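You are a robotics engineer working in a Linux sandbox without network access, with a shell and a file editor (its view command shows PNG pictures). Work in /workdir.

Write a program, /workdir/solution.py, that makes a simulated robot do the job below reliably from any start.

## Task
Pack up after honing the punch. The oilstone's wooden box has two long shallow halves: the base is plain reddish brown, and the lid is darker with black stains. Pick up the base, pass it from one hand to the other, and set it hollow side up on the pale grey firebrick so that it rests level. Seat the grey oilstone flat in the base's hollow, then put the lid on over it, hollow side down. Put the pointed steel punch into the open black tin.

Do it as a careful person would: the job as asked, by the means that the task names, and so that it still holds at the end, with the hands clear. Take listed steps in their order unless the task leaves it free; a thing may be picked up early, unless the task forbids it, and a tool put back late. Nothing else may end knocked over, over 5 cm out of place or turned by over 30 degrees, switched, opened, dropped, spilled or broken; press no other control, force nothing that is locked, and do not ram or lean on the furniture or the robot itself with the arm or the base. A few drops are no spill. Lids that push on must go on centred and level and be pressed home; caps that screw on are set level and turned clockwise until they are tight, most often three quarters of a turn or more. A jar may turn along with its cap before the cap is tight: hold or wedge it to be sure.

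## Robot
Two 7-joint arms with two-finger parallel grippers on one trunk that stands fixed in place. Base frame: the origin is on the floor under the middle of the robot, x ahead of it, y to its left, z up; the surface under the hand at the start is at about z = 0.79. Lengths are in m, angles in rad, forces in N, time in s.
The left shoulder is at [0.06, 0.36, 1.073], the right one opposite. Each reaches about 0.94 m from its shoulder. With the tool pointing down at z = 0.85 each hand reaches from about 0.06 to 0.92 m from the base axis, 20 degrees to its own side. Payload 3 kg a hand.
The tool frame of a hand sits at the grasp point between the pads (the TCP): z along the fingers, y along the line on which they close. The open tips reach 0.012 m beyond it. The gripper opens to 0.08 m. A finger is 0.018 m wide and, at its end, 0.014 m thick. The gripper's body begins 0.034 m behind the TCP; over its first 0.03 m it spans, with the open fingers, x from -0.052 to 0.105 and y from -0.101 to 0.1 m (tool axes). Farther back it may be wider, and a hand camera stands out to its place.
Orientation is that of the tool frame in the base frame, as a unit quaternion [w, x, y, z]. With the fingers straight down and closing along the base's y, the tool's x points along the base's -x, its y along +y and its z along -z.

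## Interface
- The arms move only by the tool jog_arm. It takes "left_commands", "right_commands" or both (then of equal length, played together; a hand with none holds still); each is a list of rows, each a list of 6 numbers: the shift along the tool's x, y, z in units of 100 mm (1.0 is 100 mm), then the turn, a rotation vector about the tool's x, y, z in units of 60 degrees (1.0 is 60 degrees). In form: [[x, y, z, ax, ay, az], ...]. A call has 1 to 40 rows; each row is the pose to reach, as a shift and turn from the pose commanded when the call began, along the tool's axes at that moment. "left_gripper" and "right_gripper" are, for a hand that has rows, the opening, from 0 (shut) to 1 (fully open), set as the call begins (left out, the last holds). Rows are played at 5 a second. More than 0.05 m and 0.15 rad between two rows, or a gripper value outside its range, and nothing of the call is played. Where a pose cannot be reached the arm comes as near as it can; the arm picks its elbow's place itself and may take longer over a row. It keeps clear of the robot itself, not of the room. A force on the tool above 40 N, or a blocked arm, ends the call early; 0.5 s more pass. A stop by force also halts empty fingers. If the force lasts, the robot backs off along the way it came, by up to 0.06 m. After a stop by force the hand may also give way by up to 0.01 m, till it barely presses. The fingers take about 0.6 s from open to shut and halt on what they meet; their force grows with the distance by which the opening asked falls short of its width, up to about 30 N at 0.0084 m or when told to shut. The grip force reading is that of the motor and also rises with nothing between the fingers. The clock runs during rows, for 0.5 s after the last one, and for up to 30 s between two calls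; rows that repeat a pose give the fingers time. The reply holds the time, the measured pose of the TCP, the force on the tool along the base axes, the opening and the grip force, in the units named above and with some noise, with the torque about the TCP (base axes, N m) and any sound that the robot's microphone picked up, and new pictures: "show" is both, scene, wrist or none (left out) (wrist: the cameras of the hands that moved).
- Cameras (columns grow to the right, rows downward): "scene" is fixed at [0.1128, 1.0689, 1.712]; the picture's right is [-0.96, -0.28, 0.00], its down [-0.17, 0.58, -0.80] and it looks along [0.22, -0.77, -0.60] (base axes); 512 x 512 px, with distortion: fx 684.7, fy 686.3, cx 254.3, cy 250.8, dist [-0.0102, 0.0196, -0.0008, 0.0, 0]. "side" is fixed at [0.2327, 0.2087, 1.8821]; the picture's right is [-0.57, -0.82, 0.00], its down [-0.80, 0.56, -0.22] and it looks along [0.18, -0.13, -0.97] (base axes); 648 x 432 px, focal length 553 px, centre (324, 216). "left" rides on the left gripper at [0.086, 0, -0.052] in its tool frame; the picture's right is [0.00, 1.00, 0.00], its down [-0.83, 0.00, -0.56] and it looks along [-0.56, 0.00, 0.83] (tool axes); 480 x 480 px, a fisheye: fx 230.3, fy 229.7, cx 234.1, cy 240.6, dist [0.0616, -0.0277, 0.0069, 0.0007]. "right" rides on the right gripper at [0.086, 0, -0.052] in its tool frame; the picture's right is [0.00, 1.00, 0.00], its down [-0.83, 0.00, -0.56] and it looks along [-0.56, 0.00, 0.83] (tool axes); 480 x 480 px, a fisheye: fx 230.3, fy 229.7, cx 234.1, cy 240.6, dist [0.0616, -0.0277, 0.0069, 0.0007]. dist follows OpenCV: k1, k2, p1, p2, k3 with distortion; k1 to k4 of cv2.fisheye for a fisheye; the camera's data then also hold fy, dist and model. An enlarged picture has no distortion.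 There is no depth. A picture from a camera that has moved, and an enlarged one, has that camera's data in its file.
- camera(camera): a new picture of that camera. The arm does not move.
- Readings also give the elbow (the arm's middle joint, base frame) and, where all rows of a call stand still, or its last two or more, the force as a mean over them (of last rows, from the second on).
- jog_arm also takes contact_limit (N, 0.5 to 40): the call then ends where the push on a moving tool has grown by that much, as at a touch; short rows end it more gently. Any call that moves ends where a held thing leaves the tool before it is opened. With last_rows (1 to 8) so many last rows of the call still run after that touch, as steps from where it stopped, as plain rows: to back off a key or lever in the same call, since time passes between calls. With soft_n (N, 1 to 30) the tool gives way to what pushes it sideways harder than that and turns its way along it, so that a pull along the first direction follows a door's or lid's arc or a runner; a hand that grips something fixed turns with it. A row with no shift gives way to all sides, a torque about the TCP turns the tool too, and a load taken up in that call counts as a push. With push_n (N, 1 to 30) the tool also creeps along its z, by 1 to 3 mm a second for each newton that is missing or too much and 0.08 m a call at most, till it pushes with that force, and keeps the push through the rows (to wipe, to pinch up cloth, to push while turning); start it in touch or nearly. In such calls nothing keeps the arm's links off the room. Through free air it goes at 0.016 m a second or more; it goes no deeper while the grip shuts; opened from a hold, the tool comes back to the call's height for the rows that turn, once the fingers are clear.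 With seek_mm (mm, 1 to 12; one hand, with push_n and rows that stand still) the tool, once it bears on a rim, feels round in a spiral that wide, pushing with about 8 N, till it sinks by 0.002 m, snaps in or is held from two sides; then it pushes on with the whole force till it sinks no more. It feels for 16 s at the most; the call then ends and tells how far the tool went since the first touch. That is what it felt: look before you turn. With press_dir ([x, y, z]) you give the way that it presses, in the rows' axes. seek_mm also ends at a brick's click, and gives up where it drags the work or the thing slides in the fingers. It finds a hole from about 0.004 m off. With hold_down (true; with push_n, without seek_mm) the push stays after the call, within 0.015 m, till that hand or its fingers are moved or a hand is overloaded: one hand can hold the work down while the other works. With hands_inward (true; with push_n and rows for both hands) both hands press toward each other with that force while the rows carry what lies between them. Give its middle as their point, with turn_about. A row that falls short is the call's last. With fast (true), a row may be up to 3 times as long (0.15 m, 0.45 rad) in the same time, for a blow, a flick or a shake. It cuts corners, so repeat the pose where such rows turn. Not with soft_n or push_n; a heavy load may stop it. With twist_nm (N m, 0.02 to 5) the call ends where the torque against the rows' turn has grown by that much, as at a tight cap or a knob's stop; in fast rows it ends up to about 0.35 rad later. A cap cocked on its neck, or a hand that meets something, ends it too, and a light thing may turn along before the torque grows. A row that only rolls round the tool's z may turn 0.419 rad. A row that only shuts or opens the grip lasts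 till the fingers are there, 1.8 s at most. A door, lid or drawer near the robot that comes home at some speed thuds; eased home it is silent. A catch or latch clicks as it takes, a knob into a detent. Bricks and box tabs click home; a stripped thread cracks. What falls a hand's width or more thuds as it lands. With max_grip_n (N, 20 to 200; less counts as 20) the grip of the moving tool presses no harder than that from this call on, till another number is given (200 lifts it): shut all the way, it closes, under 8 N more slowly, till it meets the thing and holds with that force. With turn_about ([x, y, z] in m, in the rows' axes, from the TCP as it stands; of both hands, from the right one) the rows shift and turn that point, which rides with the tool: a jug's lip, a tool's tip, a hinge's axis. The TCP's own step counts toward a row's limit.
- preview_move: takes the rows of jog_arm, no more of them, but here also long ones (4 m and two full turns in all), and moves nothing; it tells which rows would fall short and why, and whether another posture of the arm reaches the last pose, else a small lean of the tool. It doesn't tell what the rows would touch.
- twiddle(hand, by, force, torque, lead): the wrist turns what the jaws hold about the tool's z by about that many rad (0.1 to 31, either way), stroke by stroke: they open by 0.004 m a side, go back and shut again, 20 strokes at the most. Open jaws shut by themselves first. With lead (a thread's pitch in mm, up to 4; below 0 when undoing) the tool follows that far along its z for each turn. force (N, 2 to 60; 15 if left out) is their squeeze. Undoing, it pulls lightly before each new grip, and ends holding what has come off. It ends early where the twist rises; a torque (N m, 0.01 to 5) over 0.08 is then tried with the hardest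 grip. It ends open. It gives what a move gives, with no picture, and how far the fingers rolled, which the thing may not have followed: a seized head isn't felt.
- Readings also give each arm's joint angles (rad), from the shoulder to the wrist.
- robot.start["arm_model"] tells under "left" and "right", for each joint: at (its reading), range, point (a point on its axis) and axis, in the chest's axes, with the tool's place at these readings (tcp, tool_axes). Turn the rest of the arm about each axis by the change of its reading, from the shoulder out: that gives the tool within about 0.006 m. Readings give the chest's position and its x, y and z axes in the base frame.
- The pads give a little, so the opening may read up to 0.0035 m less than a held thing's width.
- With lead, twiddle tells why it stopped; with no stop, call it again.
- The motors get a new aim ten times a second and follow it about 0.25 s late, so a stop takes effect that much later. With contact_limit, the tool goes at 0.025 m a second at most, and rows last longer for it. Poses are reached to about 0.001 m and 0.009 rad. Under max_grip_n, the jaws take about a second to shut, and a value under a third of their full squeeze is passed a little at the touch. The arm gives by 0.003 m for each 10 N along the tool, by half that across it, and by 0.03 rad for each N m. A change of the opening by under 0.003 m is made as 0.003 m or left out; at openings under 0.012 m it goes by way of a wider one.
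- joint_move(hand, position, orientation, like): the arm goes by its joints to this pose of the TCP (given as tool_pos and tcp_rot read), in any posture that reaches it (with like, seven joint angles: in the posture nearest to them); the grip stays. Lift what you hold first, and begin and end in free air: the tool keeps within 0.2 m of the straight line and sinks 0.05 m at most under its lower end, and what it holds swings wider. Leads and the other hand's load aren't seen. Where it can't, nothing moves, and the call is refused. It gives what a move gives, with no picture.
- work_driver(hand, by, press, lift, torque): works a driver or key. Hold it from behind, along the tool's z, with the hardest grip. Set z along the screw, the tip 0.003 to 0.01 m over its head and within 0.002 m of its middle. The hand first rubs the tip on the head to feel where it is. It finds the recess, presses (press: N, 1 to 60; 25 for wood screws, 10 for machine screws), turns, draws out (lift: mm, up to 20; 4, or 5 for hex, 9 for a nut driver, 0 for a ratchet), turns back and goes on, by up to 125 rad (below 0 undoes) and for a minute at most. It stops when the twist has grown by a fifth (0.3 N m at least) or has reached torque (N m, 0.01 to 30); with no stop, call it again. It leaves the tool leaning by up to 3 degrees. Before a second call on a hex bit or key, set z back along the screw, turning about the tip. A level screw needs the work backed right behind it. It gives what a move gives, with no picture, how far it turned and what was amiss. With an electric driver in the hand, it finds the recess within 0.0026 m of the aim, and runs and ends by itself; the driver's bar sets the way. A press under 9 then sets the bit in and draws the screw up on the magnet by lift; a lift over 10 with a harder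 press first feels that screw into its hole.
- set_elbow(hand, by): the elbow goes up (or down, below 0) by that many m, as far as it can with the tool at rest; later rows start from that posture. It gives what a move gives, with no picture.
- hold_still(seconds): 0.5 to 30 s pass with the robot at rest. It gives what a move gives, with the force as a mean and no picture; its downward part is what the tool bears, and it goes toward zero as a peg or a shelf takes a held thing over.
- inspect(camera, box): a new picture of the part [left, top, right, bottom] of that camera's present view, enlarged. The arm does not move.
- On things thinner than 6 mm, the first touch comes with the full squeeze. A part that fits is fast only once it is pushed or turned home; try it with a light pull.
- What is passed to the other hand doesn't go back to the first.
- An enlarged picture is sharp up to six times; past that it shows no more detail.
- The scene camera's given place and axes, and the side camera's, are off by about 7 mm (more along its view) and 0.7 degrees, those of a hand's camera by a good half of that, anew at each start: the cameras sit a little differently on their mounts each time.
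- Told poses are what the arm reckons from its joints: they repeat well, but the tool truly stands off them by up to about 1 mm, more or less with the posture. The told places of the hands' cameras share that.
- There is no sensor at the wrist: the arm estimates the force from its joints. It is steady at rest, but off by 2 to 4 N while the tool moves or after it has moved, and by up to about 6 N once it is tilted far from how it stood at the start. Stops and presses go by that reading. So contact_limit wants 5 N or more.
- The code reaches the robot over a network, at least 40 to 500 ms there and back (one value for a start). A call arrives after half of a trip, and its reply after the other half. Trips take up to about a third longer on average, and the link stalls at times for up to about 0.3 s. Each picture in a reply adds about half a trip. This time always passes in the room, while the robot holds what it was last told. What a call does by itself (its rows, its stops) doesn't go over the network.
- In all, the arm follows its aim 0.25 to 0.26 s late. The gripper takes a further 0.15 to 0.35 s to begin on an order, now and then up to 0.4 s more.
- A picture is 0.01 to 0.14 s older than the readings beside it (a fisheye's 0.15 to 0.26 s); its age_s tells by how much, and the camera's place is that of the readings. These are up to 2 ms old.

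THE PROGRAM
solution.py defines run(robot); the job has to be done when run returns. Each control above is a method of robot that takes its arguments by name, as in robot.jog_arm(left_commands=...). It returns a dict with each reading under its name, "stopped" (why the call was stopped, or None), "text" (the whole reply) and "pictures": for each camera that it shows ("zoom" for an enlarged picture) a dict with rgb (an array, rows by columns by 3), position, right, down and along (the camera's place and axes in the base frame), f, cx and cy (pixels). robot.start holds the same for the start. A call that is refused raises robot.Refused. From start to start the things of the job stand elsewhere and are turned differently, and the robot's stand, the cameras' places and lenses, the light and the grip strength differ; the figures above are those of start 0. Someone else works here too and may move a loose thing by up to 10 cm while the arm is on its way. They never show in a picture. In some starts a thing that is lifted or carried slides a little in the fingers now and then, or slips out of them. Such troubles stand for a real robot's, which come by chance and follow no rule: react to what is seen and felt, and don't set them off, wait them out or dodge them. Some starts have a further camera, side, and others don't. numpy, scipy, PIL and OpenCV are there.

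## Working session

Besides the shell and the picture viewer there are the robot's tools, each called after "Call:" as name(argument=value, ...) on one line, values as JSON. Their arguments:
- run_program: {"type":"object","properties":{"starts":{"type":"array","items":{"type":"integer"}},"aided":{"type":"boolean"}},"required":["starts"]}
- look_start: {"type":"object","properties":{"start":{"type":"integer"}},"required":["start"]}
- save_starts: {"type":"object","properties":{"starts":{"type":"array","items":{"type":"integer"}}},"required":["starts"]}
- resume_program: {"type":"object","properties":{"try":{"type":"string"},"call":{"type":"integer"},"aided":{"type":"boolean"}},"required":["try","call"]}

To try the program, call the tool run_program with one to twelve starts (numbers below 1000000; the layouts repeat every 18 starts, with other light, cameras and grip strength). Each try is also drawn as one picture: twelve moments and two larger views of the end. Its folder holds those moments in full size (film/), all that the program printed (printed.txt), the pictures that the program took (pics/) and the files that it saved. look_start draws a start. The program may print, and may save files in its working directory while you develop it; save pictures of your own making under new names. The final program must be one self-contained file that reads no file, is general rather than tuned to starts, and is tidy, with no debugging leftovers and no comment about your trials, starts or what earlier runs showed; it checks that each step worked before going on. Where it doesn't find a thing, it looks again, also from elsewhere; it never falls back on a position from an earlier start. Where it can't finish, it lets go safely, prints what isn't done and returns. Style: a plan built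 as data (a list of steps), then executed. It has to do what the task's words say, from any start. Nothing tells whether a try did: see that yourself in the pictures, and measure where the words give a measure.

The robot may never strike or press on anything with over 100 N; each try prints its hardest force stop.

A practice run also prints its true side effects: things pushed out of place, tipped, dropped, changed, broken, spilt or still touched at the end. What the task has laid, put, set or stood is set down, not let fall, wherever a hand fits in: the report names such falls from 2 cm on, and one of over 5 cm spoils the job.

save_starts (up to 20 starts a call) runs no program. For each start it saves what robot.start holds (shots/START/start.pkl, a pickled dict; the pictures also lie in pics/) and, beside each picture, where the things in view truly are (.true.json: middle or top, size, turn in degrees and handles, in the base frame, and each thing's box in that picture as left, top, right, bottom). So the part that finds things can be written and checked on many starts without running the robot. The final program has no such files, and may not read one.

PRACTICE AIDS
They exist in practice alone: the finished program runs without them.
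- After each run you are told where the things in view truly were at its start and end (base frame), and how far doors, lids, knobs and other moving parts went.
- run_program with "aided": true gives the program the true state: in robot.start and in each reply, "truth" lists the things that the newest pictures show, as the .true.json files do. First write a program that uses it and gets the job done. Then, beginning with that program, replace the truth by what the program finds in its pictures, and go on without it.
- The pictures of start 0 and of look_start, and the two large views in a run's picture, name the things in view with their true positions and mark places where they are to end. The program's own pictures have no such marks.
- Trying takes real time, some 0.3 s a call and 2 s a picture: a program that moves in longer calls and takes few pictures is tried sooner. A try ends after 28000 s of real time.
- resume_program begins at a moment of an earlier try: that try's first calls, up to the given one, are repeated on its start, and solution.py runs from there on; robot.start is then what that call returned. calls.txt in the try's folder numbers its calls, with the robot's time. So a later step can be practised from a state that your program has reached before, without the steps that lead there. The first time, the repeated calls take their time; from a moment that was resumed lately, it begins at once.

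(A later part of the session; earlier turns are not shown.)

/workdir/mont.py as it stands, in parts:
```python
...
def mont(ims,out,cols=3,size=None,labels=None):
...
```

```bash
cd /workdir && cat src/30_rig.py src/50_planner.py
```

```text
# ---------------------------------------------------------------- the robot and what is known of the room

@dataclass
class Hold:
    """A thing in a hand: its frame in the tool's, and the width that the fingers grip."""
    name: str
    frame: np.ndarray
    width: float


def paced(path, step, swing):
    """One pose a row along the path, with a gentle start and end."""
    changes = np.array([change_between(a, b) for a, b in zip(path, path[1:])])
    efforts = np.maximum(norm(changes[:, :3]) / step, norm(changes[:, 3:]) / swing) + 1e-6
    count = int(efforts.sum()) + 3
    middles = np.arange(count) + 0.5
    speeds = np.minimum(1, np.minimum(middles, count - middles) / 2)
    places = np.interp(np.cumsum(speeds) / speeds.sum() * efforts.sum(),
                       np.r_[0, np.cumsum(efforts)], np.arange(len(path)))
    legs = np.minimum(places.astype(int), len(changes) - 1)
    return [nudged(path[k], changes[k] * (place - k)) for k, place in zip(legs, places)]


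class Rig:
    """The robot's readings and basic moves, with the places of the things and what the hands hold."""

    def __init__(self, robot):
        self.robot = robot
        self.reading = robot.start
        self.arms = {hand: Arm(robot.start, hand) for hand in HANDS}
        self.places = {}
        self.holds = {}

    def tool(self, hand):
        w, x, y, z = self.reading[f"{hand}_tcp_rot"]
        return pose(self.reading[f"{hand}_tool_pos"], Rotation.from_quat([x, y, z, w]).as_matrix())

    def joints(self, hand):
        return np.array(self.reading[f"{hand}_joint angles"], float)

    def opening(self, hand):
        return round(float(self.reading[f"{hand}_opening"]), 4)

    def holder(self, name):
        return next((hand for hand, hold in self.holds.items() if hold.name == name), None)

    def things(self, without=()):
        return [solid for name in THINGS if name in self.places and name not in without
                for solid in placed(SOLIDS[name], self.places[name])]

    def furniture(self):
        return placed(FURNITURE, self.places["table"])

    def limb(self, hand, tool=None, joints=None):
        """The solids of a hand and its arm, as they stand or in the given pose and posture."""
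        tool, joints = (self.tool(hand), self.joints(hand)) if tool is None else (tool, joints)
        middles, radii = self.arms[hand].balls(joints[None])
        return placed(hand_solids(self.opening(hand)), tool) + [
            Solid(pose(middle), np.full(3, radius), "ball") for middle, radius in zip(middles[0], radii)]

    def take_in(self, reply):
        """Adopt a reply's readings, and notice when a held thing has gone."""
        self.reading = reply
        for hand, hold in list(self.holds.items()):
            self.places[hold.name] = self.tool(hand) @ hold.frame
            if self.opening(hand) < hold.width - 0.007:
                del self.holds[hand], self.places[hold.name]
                raise Trouble(f"the {hold.name} slipped out of the {hand} hand")
        return reply["stopped"]

    def play(self, rows, **options):
        """Send each hand through its poses, one a row; returns why that was stopped, if it was."""
        count = max(map(len, rows.values()))
        for part in np.array_split(np.arange(count), (count + 39) // 40):
            for hand, poses in rows.items():
                tool = self.tool(hand)
                changes = np.array([change_between(tool, poses[min(k, len(poses) - 1)]) for k in part])
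                options[f"{hand}_commands"] = (changes * np.repeat([10, 3 / np.pi], 3)).tolist()
            stopped = self.take_in(self.robot.jog_arm(**options))
            if stopped:
                return stopped
        return None

    def follow(self, hand, legs, **options):
        step, swing = (0.028, 0.10) if hand in self.holds else (0.042, 0.135)
        stopped = self.play({hand: [row for leg in legs for row in paced(leg, step, swing)]}, **options)
        if stopped:
            raise Trouble(f"the {hand} arm was stopped: {stopped}")

    def move(self, hand, goal, **options):
        self.follow(hand, [[self.tool(hand), goal]], **options)

    def settle(self, hand, goal):
        """Go straight to the goal and work off what the arm stays short of it."""
        for _ in range(3):
            self.move(hand, goal)
            off, angle = difference(self.tool(hand), goal)
            if off < 0.0007 and angle < 0.006:
                return
        if off > 0.004 or angle > 0.03:
            raise Trouble(f"the {hand} arm does not reach its pose")

    def feel(self, hand, goal, limit):
        """Creep to the goal; returns whether a touch ended the way."""
        return bool(self.play({hand: paced([self.tool(hand), goal], 0.003, 0.03)}, contact_limit=limit))

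    def grip(self, hand, opening, rows=5):
        self.play({hand: [self.tool(hand)] * rows}, **{f"{hand}_gripper": min(1.0, opening / FULL_OPENING)})


# ---------------------------------------------------------------- choosing grasps, poses and ways

@dataclass
class Grasp:
    """The tool's frame in the thing's, the width gripped and the opening to come with."""
    frame: np.ndarray
    width: float
    opening: float
    cost: float


def crowding(room):
    """The cost of having so little room."""
    return np.where(room > 0.0005, 0.02 / (np.clip(room, 0, 0.04) + 0.001) - 0.02 / 0.041, np.inf)


def tip_drop(lean):
    return FINGERTIP * np.cos(np.radians(lean)) + 0.008 * abs(np.sin(np.radians(lean)))


def upper_side(frame):
    """The quarter turns about a thing's length that bring its z nearest to up."""
    return max((turn("x", 90 * k) for k in range(4)), key=lambda side: (frame @ side)[2, 2])


def box_grasps(name, side, offsets, leans, rolls=(0,)):
    """Grasps across a long box from the given side."""
    _, half_width, half_height = np.abs(side[:3, :3].T @ HALF[name])
    depth = min(GRIP_DEPTH[name] if half_height < 0.01 else 0.017, 2 * half_height - 0.003)
    for end, offset, lean, roll in itertools.product((0, 180), offsets, leans, rolls):
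        frame = (side @ turn("z", end) @ shift(offset, 0, half_height + tip_drop(lean) - depth)
                 @ turn("x", roll) @ turn("y", 180 + lean))
        cost = (offset / EASY_OFFSET[name]) ** 2 + (lean / 40) ** 2 + abs(roll) / 10
        yield Grasp(frame, 2 * half_width, min(FULL_OPENING, round(2 * half_width + 0.022, 3)), cost)


def punch_grasps(frame):
    """Slanted grasps behind the punch's middle, so that its other end can be lowered into the tin."""
    along = frame[:3, 0]
    across = unit(np.cross(UP, along))
    side = inverse(frame) @ pose(frame[:3, 3], np.column_stack([along, across, np.cross(along, across)]))
    for end, offset, lean, roll, opening in itertools.product((180, 0), (0.022,), (25, 35, 44), (0, -15, 15),
                                                              (0.036, 0.028)):
        height = tip_drop(lean) - 0.0072 + 0.028 * abs(np.sin(np.radians(roll)))
        grasp = side @ turn("z", end) @ turn("x", roll) @ shift(offset, 0, height) @ turn("y", 180 + lean)
        cost = 0.8 * (end == 0) + abs(lean - 38) / 30 + abs(roll) / 4 + 0.5 * (opening < 0.03)
        yield Grasp(grasp, 0.0165, opening, cost)


GRIP_DEPTH = {"base": 0.013, "lid": 0.0135, "stone": 0.0085}
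EASY_OFFSET = {"base": 0.07, "lid": 0.04, "stone": 0.012}


def grasps_of(name, frame):
    if name == "punch":
        return list(punch_grasps(frame))
    side = upper_side(frame)
    if name == "stone":
        return list(box_grasps(name, side, (0, -0.01, 0.01, -0.02, 0.02), (-12, 0, 12, 24, 34), (0, -5, 5, -10, 10)))
    offsets = np.r_[np.arange(-0.09, 0.091, 0.015), 0.096, 0.1, 0.103]
    return (list(box_grasps(name, side, offsets, (-12, 0, 12, 24, 34, 42)))
            + list(box_grasps(name, side, (0, -0.03, 0.03), (0, 15), (-6, 6))))


class Planner:
    """Weighs candidate poses and ways by reach and by the room that they leave."""

    def __init__(self, rig):
        self.rig = rig

    def rate(self, hand, tools, skin, things):
        """Cost of and posture for each tool pose."""
        tools, arm = np.asarray(tools), self.rig.arms[hand]
        top, *walls = self.rig.furniture()
        cost = np.where(gaps([top], tools, skin) > 0.0005, 0.0, np.inf)
        joints = np.zeros((len(tools), 7))
        live = np.flatnonzero(np.isfinite(cost))
        cost[live] += crowding(gaps(things + walls, tools[live], skin))
        live = np.flatnonzero(np.isfinite(cost))
        if len(live):
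            joints[live], strain = arm.postures(tools[live])
            cost[live] += 2 * strain + crowding(self.arm_room(hand, joints[live], things + walls + [top]))
        return cost, joints

    def arm_room(self, hand, joints, solids):
        middles, radii = self.rig.arms[hand].balls(joints)
        return (distance(solids, middles[:, 1:]) - radii[1:]).min(axis=1)

    def rate_grasps(self, hand, name, grasps, frames, without=()):
        """Cost of and posture for each grasp on a thing in the best of the frames."""
        cost, joints = np.full((len(frames), len(grasps)), np.inf), np.zeros((len(frames), len(grasps), 7))
        things = self.rig.things((name, *without))
        for (k, frame), opening in itertools.product(enumerate(frames), {grasp.opening for grasp in grasps}):
            some = [i for i, grasp in enumerate(grasps) if grasp.opening == opening]
            cost[k, some], joints[k, some] = self.rate(hand, [frame @ grasps[i].frame for i in some],
                                                       hand_skin(opening), things)
        best, each = cost.argmin(axis=0), np.arange(len(grasps))
        return cost[best, each], joints[best, each]

    def seats(self, name):
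        """The two frames, end for end, in which a thing sits on the one meant to bear it."""
        bearer, height = SEATS[name]
        frame = self.rig.places[bearer]
        return [pose(frame[:3, 3] + height * UP) @ turn("z", heading(frame) + end) for end in (0, 180)]

    def pick(self, name, hands, sequel):
        """The best hand, grasp and posture to pick a thing up; sequel prices what the grasp must allow next."""
        frame = self.rig.places[name]
        grasps, options = grasps_of(name, frame), []
        for hand, surcharge in hands.items():
            cost, joints = self.rate_grasps(hand, name, grasps, [frame])
            options += [(cost[i] + grasp.cost + surcharge, hand, grasp, joints[i])
                        for i, grasp in enumerate(grasps) if np.isfinite(cost[i])]
        best, lowest_cost = None, np.inf
        for count, (cost, *option) in enumerate(sorted(options, key=lambda option: option[0])):
            if cost > lowest_cost - 0.3 or count >= (16 if best else 80):
                break
            cost += sequel(*option[:2])
            if cost < lowest_cost:
                best, lowest_cost = option, cost
        if best is None:
            raise Trouble(f"no hand can take the {name} as it lies")
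        return best

    def seating(self, hand, name, held, opening):
        """Cost, tool pose and posture for putting a held thing on its seat."""
        tools = [seat @ inverse(held) for seat in self.seats(name)]
        cost, joints = self.rate(hand, tools, hand_skin(opening), self.rig.things((name, *bearers(name))))
        best = cost.argmin()
        return cost[best], tools[best], joints[best]

    def stowing(self, hand, held):
        """Cost, tool pose and posture in which the held punch stands on the tin's floor."""
        tin, tools, prices = self.rig.places["tin"], [], []
        for yaw, lean, roll in itertools.product(range(0, 360, 20), (-60, -50, -40, -30, -20, 0, 20), (0, -18, 18)):
            tool = turn("z", yaw) @ turn("x", roll) @ turn("y", 180 + lean)
            punch = tool @ held
            down = -punch[:3, 0] * np.sign(punch[2, 0])
            for back, spare in itertools.product((0.0, 0.015), (0.0, 0.006, 0.012)):
                if down[2] < -0.82:
                    rise = TABLE_TOP + TIN_WALL + spare - lowest("punch", punch)
                    tools.append(shift(*(tin[:2, 3] - back * down[:2]), rise) @ tool)
                    prices.append(200 * spare + abs(roll) / 40 + abs(np.degrees(np.arccos(-down[2])) - 20) / 25)
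        if not tools:
            return np.inf, None, None
        tools, skin = np.array(tools), np.vstack([hand_skin(PUNCH_RELEASE), to_world(held, thing_skin("punch"))])
        prices = prices + crowding(gaps(placed(SOLIDS["tin"], tin), tools, skin))
        few = np.argsort(prices)[:400]
        cost, joints = self.rate(hand, tools[few], hand_skin(PUNCH_RELEASE), self.rig.things(("punch", "tin")))
        best = (cost + prices[few]).argmin()
        return cost[best] + prices[few][best], tools[few][best], joints[best]

    def takings(self, taker, name):
        """The grasps with which a hand could set a thing on its seat, the best first."""
        grasps = list(box_grasps(name, np.eye(4), np.arange(-0.075, 0.076, 0.015), (0, 15, 30)))
        cost, _ = self.rate_grasps(taker, name, grasps, self.seats(name), bearers(name))
        return sorted((Grasp(grasp.frame, grasp.width, grasp.opening, 2 * grasp.cost + extra)
                       for grasp, extra in zip(grasps, cost) if np.isfinite(extra)), key=lambda grasp: grasp.cost)

    @staticmethod
    def matches(takings, given, opening):
        """Cost of each taking grasp while the giving tool has the frame given on the same thing."""
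        frames = np.array([grasp.frame for grasp in takings]).reshape(-1, 4, 4)
        giver = hand_solids(opening) + [Solid(pose(ball[:3]), np.full(3, ball[3]), "ball") for ball in WRIST_BALLS]
        giver = placed(giver, given)
        wrists = (distance(giver, to_world(frames, WRIST_BALLS[:, :3])) - WRIST_BALLS[:, 3]).min(axis=1)
        room = np.minimum(gaps(giver, frames, hand_skin(FULL_OPENING)), wrists)
        return np.array([grasp.cost for grasp in takings]) + crowding(room - 0.012)

    def meeting_frames(self, name, giver, given):
        """Frames, low over the middle of the table, in which a hand might offer a thing, and their prices."""
        table, frames, prices = self.rig.places["table"], [], []
        turns = [turn("z", yaw) @ turn("y", pitch) @ turn("x", roll) for yaw, pitch, roll in
                 itertools.product(range(0, 360, 20), (0, -30, 30), range(-120, 121, 15))]
        turns = [frame for frame in turns if (frame @ given)[2, 2] < 0.55 and (frame @ given)[0, 2] > -0.6
                 and (frame @ given)[1, 2] * SIDE[giver] < 0.1 and frame[1, 2] * SIDE[giver] < 0.1]
        tall = self.rig.things((name, "lid", "stone", "punch", "brick"))
        for x, y, z in itertools.product((0.42, 0.5, 0.58, 0.66), (-0.16, -0.08, 0.0, 0.08), (0.95, 1.0, 1.05, 1.12)):
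            inside = (HALF["table"][:2] - np.abs(to_local(table, np.array([x, y, z]))[:2])).min()
            free = distance(tall, np.array([[x, y, TABLE_TOP + 0.05]]))[0]
            price = 8 * (z - 0.95) + 25 * max(0, 0.2 - inside) + 15 * max(0, 0.15 - free)
            frames += [shift(x, y, z) @ frame for frame in turns]
            prices += [price + abs(frame[2, 0]) - 0.8 * frame[2, 2] for frame in turns]
        return np.array(frames), np.array(prices)

    def meeting(self, giver):
        """The thing's frame, the taker's grasp and both postures for passing what a hand holds."""
        hold, taker = self.rig.holds[giver], OTHER[giver]
        given, things = inverse(hold.frame), self.rig.things((hold.name,))
        opening = release_opening(hold)
        takings = self.takings(taker, hold.name)
        fits = self.matches(takings, given, opening)
        frames, prices = self.meeting_frames(hold.name, giver, given)
        few = np.argsort(prices + np.random.default_rng(0).uniform(0, 4, len(prices)))[:1500]
        frames, prices = frames[few], prices[few]
        skin = np.vstack([hand_skin(opening), to_world(hold.frame, thing_skin(hold.name))])[::4]
        cost, giving = self.rate(giver, frames @ given, skin, things)
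        few = np.argsort(cost + prices)[:600]
        frames, prices, giving = frames[few], (cost + prices)[few], giving[few]
        options = []
        for end in (-1, 1):
            for k in [k for k in np.argsort(fits) if np.isfinite(fits[k]) and takings[k].frame[0, 0] * end > 0][:1]:
                cost, taking = self.rate(taker, frames @ takings[k].frame, hand_skin(FULL_OPENING)[::3], things)
                options += [(total, frames[i], takings[k], giving[i], taking[i])
                            for i, total in enumerate(cost + prices + fits[k]) if np.isfinite(total)]
        for _, frame, grasp, giving, taking in sorted(options, key=lambda option: option[0])[:60]:
            ends = {giver: (frame @ given, giving), taker: (frame @ grasp.frame, taking)}
            if all(self.can_back_off(hand, *ends[hand], things, self.rig.limb(OTHER[hand], *ends[OTHER[hand]]))
                   for hand in HANDS):
                return frame, grasp, giving, taking
        raise Trouble(f"the hands find no place to pass the {hold.name}")

    def can_back_off(self, hand, tool, joints, things, other_limb):
        way = line(tool, tool @ shift(z=-STAND_OFF))
        postures, met = self.rig.arms[hand].solve(way, joints, 14)
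        solids = things + self.rig.furniture()
        return (met.all() and self.arm_room(hand, postures, solids + other_limb).min() > 0.012
                and gaps(solids, way, hand_skin(FULL_OPENING)).min() > 0.02)

    def surroundings(self, hand):
        """The skin of a hand with its load, and all that it has to keep clear of."""
        rig, hold = self.rig, self.rig.holds.get(hand)
        skin = hand_skin(round(rig.opening(hand), 3))
        if hold:
            skin = np.vstack([skin, to_world(hold.frame, thing_skin(hold.name))])
        return skin, rig.things((hold.name,) if hold else ()) + rig.furniture() + rig.limb(OTHER[hand])

    def lift(self, hand):
        """Legs that take a thing just gripped up and out from between its neighbours."""
        tool, (skin, solids) = self.rig.tool(hand), self.surroundings(hand)
        best, lowest_cost = None, np.inf
        sidesteps = [np.zeros(3)] + [turn("z", yaw)[:3, 0] * far for yaw in range(0, 360, 45) for far in (0.012, 0.03)]
        for rise, sidestep in itertools.product((0.025, 0.05, 0.08, 0.105), sidesteps):
            corners = [tool, shift(z=rise) @ tool, pose(sidestep + (rise + 0.012) * UP) @ tool]
            ahead = np.concatenate([line(corners[1], corners[2], 0.01), line(corners[2], shift(z=0.17 - rise) @ corners[2])])
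            room = gaps(solids, ahead, skin[::2])
            cost = 0.02 / (max(room.min(), -0.0045) + 0.005) + 8 * rise + 10 * norm(sidestep)
            if cost < lowest_cost and self.rig.arms[hand].solve(np.array(corners[1:]), self.rig.joints(hand), 14)[1].all():
                best, lowest_cost = [corners[:2], corners[1:]], cost
        return best or [[tool, shift(z=0.03) @ tool]]

    def way(self, hand, goal, posture):
        """Legs that lead up, across and down to the goal, no higher than the room calls for."""
        rig, arm = self.rig, self.rig.arms[hand]
        start, (skin, solids) = rig.tool(hand), self.surroundings(hand)
        carried = rig.holds[hand].frame[:3, 3] if hand in rig.holds else np.zeros(3)
        ends, postures = np.array([start, goal]), np.array([rig.joints(hand), posture])
        postures[1] = arm.solve(ends[1:], posture, 20)[0][0]
        least = min(0.004, gaps(solids, ends, skin).min() - 0.0015, self.arm_room(hand, postures, solids).min() - 0.004)
        inward = unit((arm.points[0] - ends[:, :3, 3]) * [1, 1, 0])
        best, lowest_cost = None, np.inf
        for rise, draw, straight in itertools.product((0, 0.03, 0.06, 0.09, 0.12, 0.16, 0.22, 0.3), (0, 0.04, 0.12), (1, 0)):
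            cost = 6 * rise + 8 * draw + (0.0 if straight else 1.0)
            if cost >= lowest_cost:
                continue
            rises = np.maximum(0, ends[:, 2, 3].min() + rise - ends[:, 2, 3])
            far = norm(ends[:, :2, 3] - arm.points[0, :2]) > 0.6
            tops = ends.copy()
            tops[:, :3, 3] += rises[:, None] * UP + draw * far[:, None] * inward
            turning, met = arm.solve(tops, postures, 14, 0.0)
            if not met.all():
                continue
            parts = np.linspace(0, 1, int(np.abs(turning[1] - turning[0]).sum() / 0.16) + 3)[:, None]
            seeds = turning[0] + parts * (turning[1] - turning[0])
            across = arm.forward(seeds)[0]
            track = to_world(across, carried[None])[:, 0]
            across[:, :3, 3] += straight * (track[0] + parts * (track[-1] - track[0]) - track)
            across[[0, -1]] = tops
            joints, met = arm.solve(across, seeds, 12, 0.0)
            if not met.all() or np.abs(np.diff(joints, axis=0)).max() > 0.35:
                continue
            legs = [line(start, tops[0]), across, line(tops[1], goal)]
            room = np.minimum(gaps(solids, across, skin), self.arm_room(hand, joints, solids))
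            upright_room = gaps(solids, np.concatenate(legs[::2]), skin)
            if min(room.min(), upright_room.min()) < least:
                continue
            cost += 0.06 / (np.clip(room.min(), 0, 0.035) + 0.001) - 0.06 / 0.036
            cost += 0.06 * np.mean(1 / (np.clip(room, 0, 0.035) + 0.001) - 1 / 0.036)
            cost += 0.01 / (max(upright_room.min(), 0) + 0.001) - 0.01 / 0.041
            if cost < lowest_cost:
                best, lowest_cost = [leg for leg in legs if max(difference(leg[0], leg[-1])) > 0.001 or leg is across], cost
        if best is None:
            raise Trouble(f"the {hand} arm finds no free way")
        return best


SEATS = {"base": ("brick", HALF["brick"][2] + HALF["base"][2]),
         "stone": ("base", HALF["base"][2] - HOLLOW_DEPTH + HALF["stone"][2]),
         "lid": ("stone", HOLLOW_DEPTH - HALF["stone"][2] + HALF["lid"][2])}
PUNCH_RELEASE = 0.027
STAND_OFF = 0.06


def bearers(name):
    """The things under one that sits on its seat."""
    return (SEATS[name][0], *bearers(SEATS[name][0])) if name in SEATS else ()


def release_opening(hold):
    return min(FULL_OPENING, round(hold.width + 0.018, 3))
```

```bash
cd /workdir && cat src/60_job.py truth_eyes.py recorder.py build_truth.sh dev.py mont.py; cat /tmp/o.py
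```

```text
# ---------------------------------------------------------------- the skills

class Packer:
    """The skills that the plan calls on, and the checks that tell which of its steps are done."""

    def __init__(self, robot):
        self.rig = Rig(robot)
        self.planner = Planner(self.rig)
        self.eyes = Eyes(self.rig)
        self.takers = {}
        self.stowed = False

    def travel(self, hand, goal, posture=None, **options):
        rig = self.rig
        if posture is None:
            posture = rig.arms[hand].postures([goal])[0][0]
        for _ in range(2):
            rig.follow(hand, self.planner.way(hand, goal, posture), **options)
            off, angle = difference(rig.tool(hand), goal)
            if off < 0.01 and angle < 0.05:
                return
        raise Trouble(f"the {hand} arm does not get to its pose")

    def park(self, hand):
        goal = pointing_down((0.34, 0.42 * SIDE[hand], 1.12), -40 * SIDE[hand])
        if hand not in self.rig.holds and difference(self.rig.tool(hand), goal)[0] > 0.03:
            self.travel(hand, goal)

    def survey(self):
        rig = self.rig
        for stage in range(3):
            goals = {}
            for hand in HANDS:
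                side = SIDE[hand]
                if stage == 0:
                    goals[hand] = pointing_down((0.46, 0.19 * side, 1.17), 0, 12)
                else:
                    table = rig.places["table"]
                    x, y, z, yaw, lean = [(-0.04, 0.23, 0.31, 80, 20), (-0.05, 0.2, 0.29, -45, 15)][stage - 1]
                    goals[hand] = pointing_down(to_world(table, np.array([[x, y * side, z]]))[0], yaw * side, lean)
            rig.play({hand: paced([rig.tool(hand), goals[hand]], 0.042, 0.135) for hand in HANDS})
            self.eyes.look(HANDS, ("table",) + THINGS)

    def sequel(self, name):
        """What a grasp on the thing costs in the step that follows."""
        planner = self.planner
        if name == "punch":
            return lambda hand, grasp: planner.stowing(hand, inverse(grasp.frame))[0]
        if not self.ready_to_set(name):
            takings = functools.cache(lambda hand: planner.takings(hand, name))
            return lambda hand, grasp: planner.matches(takings(OTHER[hand]), grasp.frame, grasp.opening).min(initial=np.inf)
        return lambda hand, grasp: planner.seating(hand, name, inverse(grasp.frame), grasp.opening)[0]

    def ready_to_set(self, name):
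        return name != "base" or name in self.takers

    def pick_up(self, name):
        rig = self.rig
        hands = {self.takers[name]: 0.0} if name in self.takers else {
            hand: 3 * max(0, -SIDE[hand] * rig.places[name][1, 3]) for hand in HANDS}
        for _ in range(4):
            hand, grasp, posture = self.planner.pick(name, hands, self.sequel(name))
            print("pick", name, hand, grasp.frame[:3, 2:].T.round(3).ravel(), posture.round(2))
            planned = rig.places[name] @ grasp.frame
            self.park(OTHER[hand])
            self.travel(hand, shift(z=0.05) @ planned, posture, **{f"{hand}_gripper": grasp.opening / FULL_OPENING})
            self.eyes.look([hand], [name])
            goal = rig.places[name] @ grasp.frame
            off, angle = difference(planned, goal)
            if off < 0.01 and angle < 0.15:
                break
        else:
            raise Trouble(f"the {name} does not stay where it was seen")
        rig.settle(hand, shift(z=0.022) @ goal)
        self.eyes.look([hand], [name])
        if rig.feel(hand, goal, 10) and difference(rig.tool(hand), goal)[0] > 0.003:
            raise Trouble(f"the fingers met something on their way round the {name}")
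        self.close_on(hand, name, grasp)
        rig.follow(hand, self.planner.lift(hand))
        self.eyes.look([hand], [name])

    def close_on(self, hand, name, grasp):
        rig = self.rig
        rig.grip(hand, 0.0)
        if abs(rig.opening(hand) - grasp.width + 0.001) > 0.005:
            rig.grip(hand, grasp.opening)
            raise Trouble(f"the {hand} hand missed the {name}")
        rig.holds[hand] = Hold(name, squared(inverse(rig.tool(hand)) @ rig.places[name]), rig.opening(hand))

    def pass_over(self, name):
        rig = self.rig
        giver = rig.holder(name)
        taker = OTHER[giver]
        frame, grasp, giving, taking = self.planner.meeting(giver)
        print("meet", frame[:3, [0,2,3]].T.round(2).ravel(), grasp.frame[:3, 2:].T.round(3).ravel(), giving.round(2), taking.round(2))
        self.travel(giver, frame @ inverse(rig.holds[giver].frame), giving)
        self.eyes.look([giver], [name])
        self.travel(taker, rig.places[name] @ grasp.frame @ shift(z=-STAND_OFF), taking, **{f"{taker}_gripper": 1.0})
        self.eyes.look(HANDS, [name])
        goal = rig.places[name] @ grasp.frame
        rig.settle(taker, goal @ shift(z=-0.022))
        if rig.feel(taker, goal, 10):
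            raise Trouble(f"the {taker} hand met something on its way to the {name}")
        self.close_on(taker, name, grasp)
        self.takers[name] = taker
        rig.grip(giver, release_opening(rig.holds.pop(giver)))
        rig.move(giver, rig.tool(giver) @ shift(z=-STAND_OFF))
        self.eyes.look(HANDS, [name])

    def set_down(self, name):
        rig = self.rig
        hand = rig.holder(name)
        hold = rig.holds[hand]
        self.park(OTHER[hand])
        cost, goal, posture = self.planner.seating(hand, name, hold.frame, release_opening(hold))
        if not np.isfinite(cost):
            raise Trouble(f"the {hand} hand cannot bring the {name} to its seat")
        self.travel(hand, shift(z=0.05) @ goal, posture)
        for height in (0.018, 0.014):
            self.eyes.look([hand], [name, *bearers(name)])
            goal = min((seat @ inverse(hold.frame) for seat in self.planner.seats(name)),
                       key=lambda tool: difference(tool, rig.tool(hand))[1])
            rig.settle(hand, shift(z=height) @ goal)
        touched = rig.feel(hand, shift(z=-0.005) @ goal, 7)
        print("set", name, touched, (rig.tool(hand) - goal)[:3, 3].round(4), rig.reading[f"{hand}_contact_force"])
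        self.eyes.look([hand], [name, *bearers(name)])
        rig.grip(hand, release_opening(rig.holds.pop(hand)))
        rig.move(hand, shift(z=0.07) @ rig.tool(hand))
        self.eyes.look([hand], [name, *bearers(name)])

    def stow(self, name):
        rig = self.rig
        hand = rig.holder(name)
        cost, goal, posture = self.planner.stowing(hand, rig.holds[hand].frame)
        print("stow", round(cost,1), goal[:3,2:].T.round(2).ravel(), posture.round(2))
        self.travel(hand, shift(z=0.11) @ goal, posture)
        self.eyes.look([hand], [name, "tin"])
        rig.settle(hand, shift(z=0.09) @ goal)
        touched = rig.feel(hand, shift(z=-0.003) @ goal, 7)
        print("stow", touched, (rig.tool(hand) - goal)[:3, 3].round(4))
        self.eyes.look([hand], [name, "tin"])
        del rig.holds[hand]
        rig.grip(hand, PUNCH_RELEASE)
        rig.move(hand, shift(z=0.07) @ rig.tool(hand))
        self.eyes.look([hand], [name, "tin"])
        self.stowed = True

    def is_taken(self, name):
        return self.rig.holder(name) is not None or self.is_home(name)

    def is_passed(self, name):
        return name in self.takers

    def is_home(self, name):
        places = self.rig.places
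        if name == "punch":
            return self.stowed
        if self.rig.holder(name) or not {name, SEATS[name][0]} <= set(places):
            return False
        return difference(places[name], self.planner.seats(name)[0])[0] < 0.005


def squared(held):
    """A gripped thing's frame in the tool's, as the flat pads turn and centre it."""
    k = 1 + np.abs(held[1, 1:3]).argmax()
    twist, _ = Rotation.align_vectors([[0, np.sign(held[1, k]), 0]], [held[:3, k]])
    return pose(held[:3, 3] * [1, 0, 1], twist.as_matrix() @ held[:3, :3])


@dataclass
class Step:
    text: str
    thing: str
    skill: object
    check: object


PLAN = [
    Step("pick up the base", "base", Packer.pick_up, Packer.is_taken),
    Step("pass the base to the other hand", "base", Packer.pass_over, Packer.is_passed),
    Step("set the base hollow side up on the firebrick", "base", Packer.set_down, Packer.is_home),
    Step("pick up the oilstone", "stone", Packer.pick_up, Packer.is_taken),
    Step("seat the oilstone in the base", "stone", Packer.set_down, Packer.is_home),
    Step("pick up the lid", "lid", Packer.pick_up, Packer.is_taken),
    Step("put the lid on over the oilstone", "lid", Packer.set_down, Packer.is_home),
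    Step("pick up the punch", "punch", Packer.pick_up, Packer.is_taken),
    Step("put the punch into the tin", "punch", Packer.stow, Packer.is_home),
]


def run(robot):
    packer = Packer(robot)
    packer.survey()
    troubles = 0
    while troubles < 3:
        step = next((step for step in PLAN if not step.check(packer, step.thing)), None)
        if step is None:
            break
        try:
            print("STEP", step.text, len(_REC.log))
            step.skill(packer, step.thing)
            if not step.check(packer, step.thing):
                raise Trouble("not done")
        except Trouble as trouble:
            troubles += 1
            print("TROUBLE", trouble, len(_REC.log), [packer.rig.tool(h)[:3, 3] for h in HANDS])
            for hand in HANDS:
                if hand not in packer.rig.holds:
                    packer.eyes.look([hand], THINGS)
                    packer.rig.move(hand, shift(z=0.04) @ packer.rig.tool(hand))
                    packer.park(hand)
            packer.eyes.look(HANDS, THINGS)
            print([(t['name'], t['centre'], t['yaw'], t['tilt']) for t in _REC.log[-1][2]['truth'] if NAMES[t['name']] == step.thing and 'centre' in t])
            if not packer.rig.holds:
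                packer.survey()
    for hand in HANDS: packer.park(hand)
class Eyes:
    def __init__(self, rig):
        self.rig=rig; self.absorb(rig.robot.start['truth'],THINGS)
    def absorb(self,truth,names):
        rig=self.rig; T=truth_frames(truth)
        if 'spool' in T and 'table' not in rig.places:
            t=pose(T['spool'][:3,3])@turn('z',heading(T['spool'])+90)@shift(0.129,-0.275,0); t[2,3]=0.788; rig.places['table']=t
        for n,f in T.items():
            h=rig.holder(n)
            if h:
                hold=rig.holds[h]; new=to_local(rig.tool(h),f[:3,3])
                if norm(new-hold.frame[:3,3])>0.002 or abs(tilt(f)-tilt(rig.places[n]))>1.5: print('  inhand',len(_REC.log),n,(new-hold.frame[:3,3]).round(4),'tilt true',round(tilt(f)),'model',round(tilt(rig.places[n]),1),'open',rig.opening(h))
                if norm(new-hold.frame[:3,3])>0.002: hold.frame[:3,3]=new*[1,0,1]
                rig.places[n]=rig.tool(h)@hold.frame
            else:
                if n=='punch': f=pose(f[:3,3])@turn('z',heading(f))
                rig.places[n]=f
    def look(self,hands,names):
        for h in hands: self.absorb(self.rig.robot.camera(camera=h)['truth'],names)




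# ---- dev recorder
import pickle as _pickle, time as _time, traceback as _tb
_run = run
class _Rec:
    def __init__(s, robot):
        s._r = robot; s.start = robot.start; s.Refused = robot.Refused; s.log = [('start', {}, robot.start)]
    def __getattr__(s, name):
        f = getattr(s._r, name)
        def call(**kw):
            r = f(**kw); s.log.append((name, kw, r))
            if r.get('stopped') and 'as much as was asked' not in r['stopped']: print('   [call %d stopped: %s]' % (len(s.log) - 1, r['stopped']))
            for k in r:
                if 'sound' in k or 'heard' in k: print('   [call %d %s: %s]' % (len(s.log) - 1, k, r[k]))
            return r
        return call
def run(robot):
    global _REC
    _REC = rec = _Rec(robot); t = _time.time(); c = _time.process_time()
    np.set_printoptions(suppress=True, linewidth=200)
    try:
        _run(rec)
    except Exception:
        print(_tb.format_exc()[-1500:])
    finally:
        for n, kw, r in rec.log:
            for p in r.get('pictures', {}).values():
                if hasattr(p['rgb'], 'shape') and p['rgb'].ndim == 3: p['rgb'] = cv2.imencode('.png', p['rgb'])[1].tobytes()
        _pickle.dump(rec.log, open('log.pkl', 'wb'))
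        print('real %.0f cpu %.0f' % (_time.time() - t, _time.process_time() - c))
cd /workdir; cat src/10* src/15* src/20* src/30* dev.py truth_eyes.py src/50* src/60* recorder.py > solution.py
"""dev helpers: truth -> frames"""
import numpy as np
from scipy.spatial.transform import Rotation
NAMES={'oilstone box':'base','old firebrick':'brick','oilstone':'stone','oilstone box lid':'lid','slim centre punch':'punch','old tin':'tin','spool of binding wire':'spool'}
def truth_frames(truth):
    out={}
    for t in truth:
        if 'centre' in t and t['name'] in NAMES:
            T=np.eye(4); T[:3,3]=t['centre']
            T[:3,:3]=Rotation.from_euler('ZX',[t['yaw'],t['tilt']],degrees=True).as_matrix()
            if t['name']=='oilstone box':
                if t['tilt']==175: T[:3,:3]=Rotation.from_euler('ZX',[t['yaw'],185],degrees=True).as_matrix()
                if t['tilt']==176: T[:3,:3]=Rotation.from_euler('ZYX',[t['yaw'],-4,180],degrees=True).as_matrix()
            if t['name'].startswith('spool'): T[2,3]-=0.002
            out[NAMES[t['name']]]=T
    return out
import sys,cv2,numpy as np
def mont(ims,out,cols=3,size=None,labels=None):
    H=max(i.shape[0] for i in ims);W=max(i.shape[1] for i in ims)
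    T=[]
    for k,i in enumerate(ims):
        t=np.zeros((H,W,3),np.uint8); t[:i.shape[0],:i.shape[1]]=i
        if size: t=cv2.resize(t,(size,int(size*H/W)),interpolation=cv2.INTER_AREA)
        if labels: cv2.putText(t,str(labels[k]),(4,14),0,0.45,(0,255,255),1)
        T.append(t)
    while len(T)%cols: T.append(np.zeros_like(T[0]))
    cv2.imwrite(out,np.vstack([np.hstack(T[i:i+cols]) for i in range(0,len(T),cols)]))
if __name__=='__main__':
    out,cols,size=sys.argv[1],int(sys.argv[2]),int(sys.argv[3])
    mont([cv2.imread(f) for f in sys.argv[4:]],out,cols,size or None,[f.split('/')[-1] for f in sys.argv[4:]])
import pickle,numpy as np,cv2,sys
sys.path.insert(0,'/workdir')
from mont import mont
def proj(p,W):
    W=W-p['position']; x,y,z=W@p['right'],W@p['down'],W@p['along']
    if p.get('model')=='fisheye':
        r=np.hypot(x,y); t=np.arctan2(r,z); k=p['dist']; s=t*(1+k[0]*t**2+k[1]*t**4+k[2]*t**6+k[3]*t**8)/r
        return x*s*p['f']+p['cx'],y*s*p['fy']+p['cy']
    return x/z*p['f']+p['cx'],y/z*p['f']+p['cy']
def ortho(p,z,xs,ys):
    X,Y=np.meshgrid(xs,ys,indexing='ij'); u,v=proj(p,np.dstack([X,Y,0*X+z]))
    return cv2.remap(p['rgb'],u.astype('f4'),v.astype('f4'),1)
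if __name__=='__main__':
    ims=[]
    xs=np.arange(0.1,1.0,0.0025); ys=np.arange(-0.55,0.55,0.0025)
    L=pickle.load(open(f'runs/004_start7/log.pkl','rb'))
    for p in (L[1][1]['left'],L[1][1]['right'],L[0][1]['side']):
        o=ortho(p,0.79,xs,ys); g=np.log(cv2.GaussianBlur(o.astype('f4'),(0,0),1)+6)
        ims.append((255*(o[:,:,::-1]/255)**0.7).astype('u1'))
        for f in (g[...,0]-g[...,1],g[...,1]-g[...,2]):
            ims.append(cv2.applyColorMap(np.clip(128+f*300,0,255).astype('u1'),cv2.COLORMAP_TURBO))
    mont(ims,'v/m.png',3)
```

View /workdir/start0/pics/000_side.png

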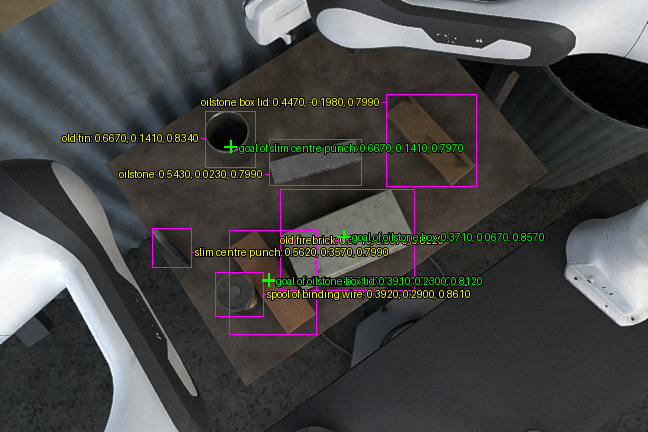

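```bash
cd /workdir && cat > logs.py <<'EOF'
import pickle,cv2,numpy as np
def load(d):
    L=pickle.load(open(f'/workdir/runs/{d}/log.pkl','rb'))
    for n,kw,r in L:
        for p in r.get('pictures',{}).values():
            if isinstance(p['rgb'],bytes): p['rgb']=cv2.imdecode(np.frombuffer(p['rgb'],np.uint8),1)
    return L
EOF
python3 - <<'EOF'
import sys; sys.path.insert(0,'/workdir')
from logs import *; from mont import mont
L=load('007_start1')
ims=[];lab=[]
for i,(n,kw,r) in enumerate(L):
    if n=='camera':
        for k,p in r['pictures'].items(): ims.append(p['rgb'][:,:,::-1]); lab.append(f'{i} {k}')
print(len(ims))
mont(ims[:20],'v/m.png',5,380,lab)
mont(ims[20:40],'v/m2.png',5,380,lab[20:])
print({k:(v if k!='rgb' else 0) for k,v in p.items()})
print(L[0][2]['truth'])
EOF
```

```text
51
{'position': array([0.6861, 0.1821, 0.9609]), 'right': array([-3.471e-01, -9.378e-01,  8.000e-04]), 'down': array([-0.547 ,  0.2031,  0.8121]), 'along': array([-0.7618,  0.2815, -0.5835]), 'f': 230.3, 'cx': 234.1, 'cy': 240.6, 'fy': 229.7, 'dist': array([ 0.0616, -0.0277,  0.0069,  0.0007]), 'model': 'fisheye', 'age_s': 0.23, 'rgb': 0}
[{'name': 'oilstone box', 'centre': [0.508, 0.258, 0.801], 'size': [0.203, 0.066, 0.016], 'yaw': 54.0, 'tilt': 175, 'foot_top_z': [0.79, 0.812]}, {'name': 'old firebrick', 'centre': [0.574, -0.009, 0.822], 'size': [0.23, 0.11, 0.064], 'yaw': 14.0, 'tilt': 0, 'foot_top_z': [0.79, 0.854]}, {'name': 'oilstone', 'centre': [0.806, -0.019, 0.799], 'size': [0.182, 0.045, 0.018], 'yaw': -81.0, 'tilt': 0, 'foot_top_z': [0.79, 0.808]}, {'name': 'oilstone box', 'top': [0.508, 0.258, 0.802], 'size': [0.187, 0.05], 'yaw': 54.0}, {'name': 'oilstone box lid', 'centre': [0.486, -0.175, 0.799], 'size': [0.203, 0.066, 0.018], 'yaw': -157.0, 'tilt': 0, 'foot_top_z':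 [0.79, 0.807]}, {'name': 'slim centre punch', 'centre': [0.742, 0.207, 0.799], 'size': [0.11, 0.018, 0.018], 'yaw': -96.0, 'tilt': 0, 'foot_top_z': [0.79, 0.808]}, {'name': 'old tin', 'centre': [0.599, 0.215, 0.834], 'size': [0.084, 0.084, 0.088], 'yaw': -158.0, 'tilt': 0, 'foot_top_z': [0.79, 0.878]}, {'name': 'spool of binding wire', 'centre': [0.492, 0.34, 0.861], 'size': [0.068, 0.068, 0.142], 'yaw': -90.0, 'tilt': 0, 'foot_top_z': [0.79, 0.932]}]
```

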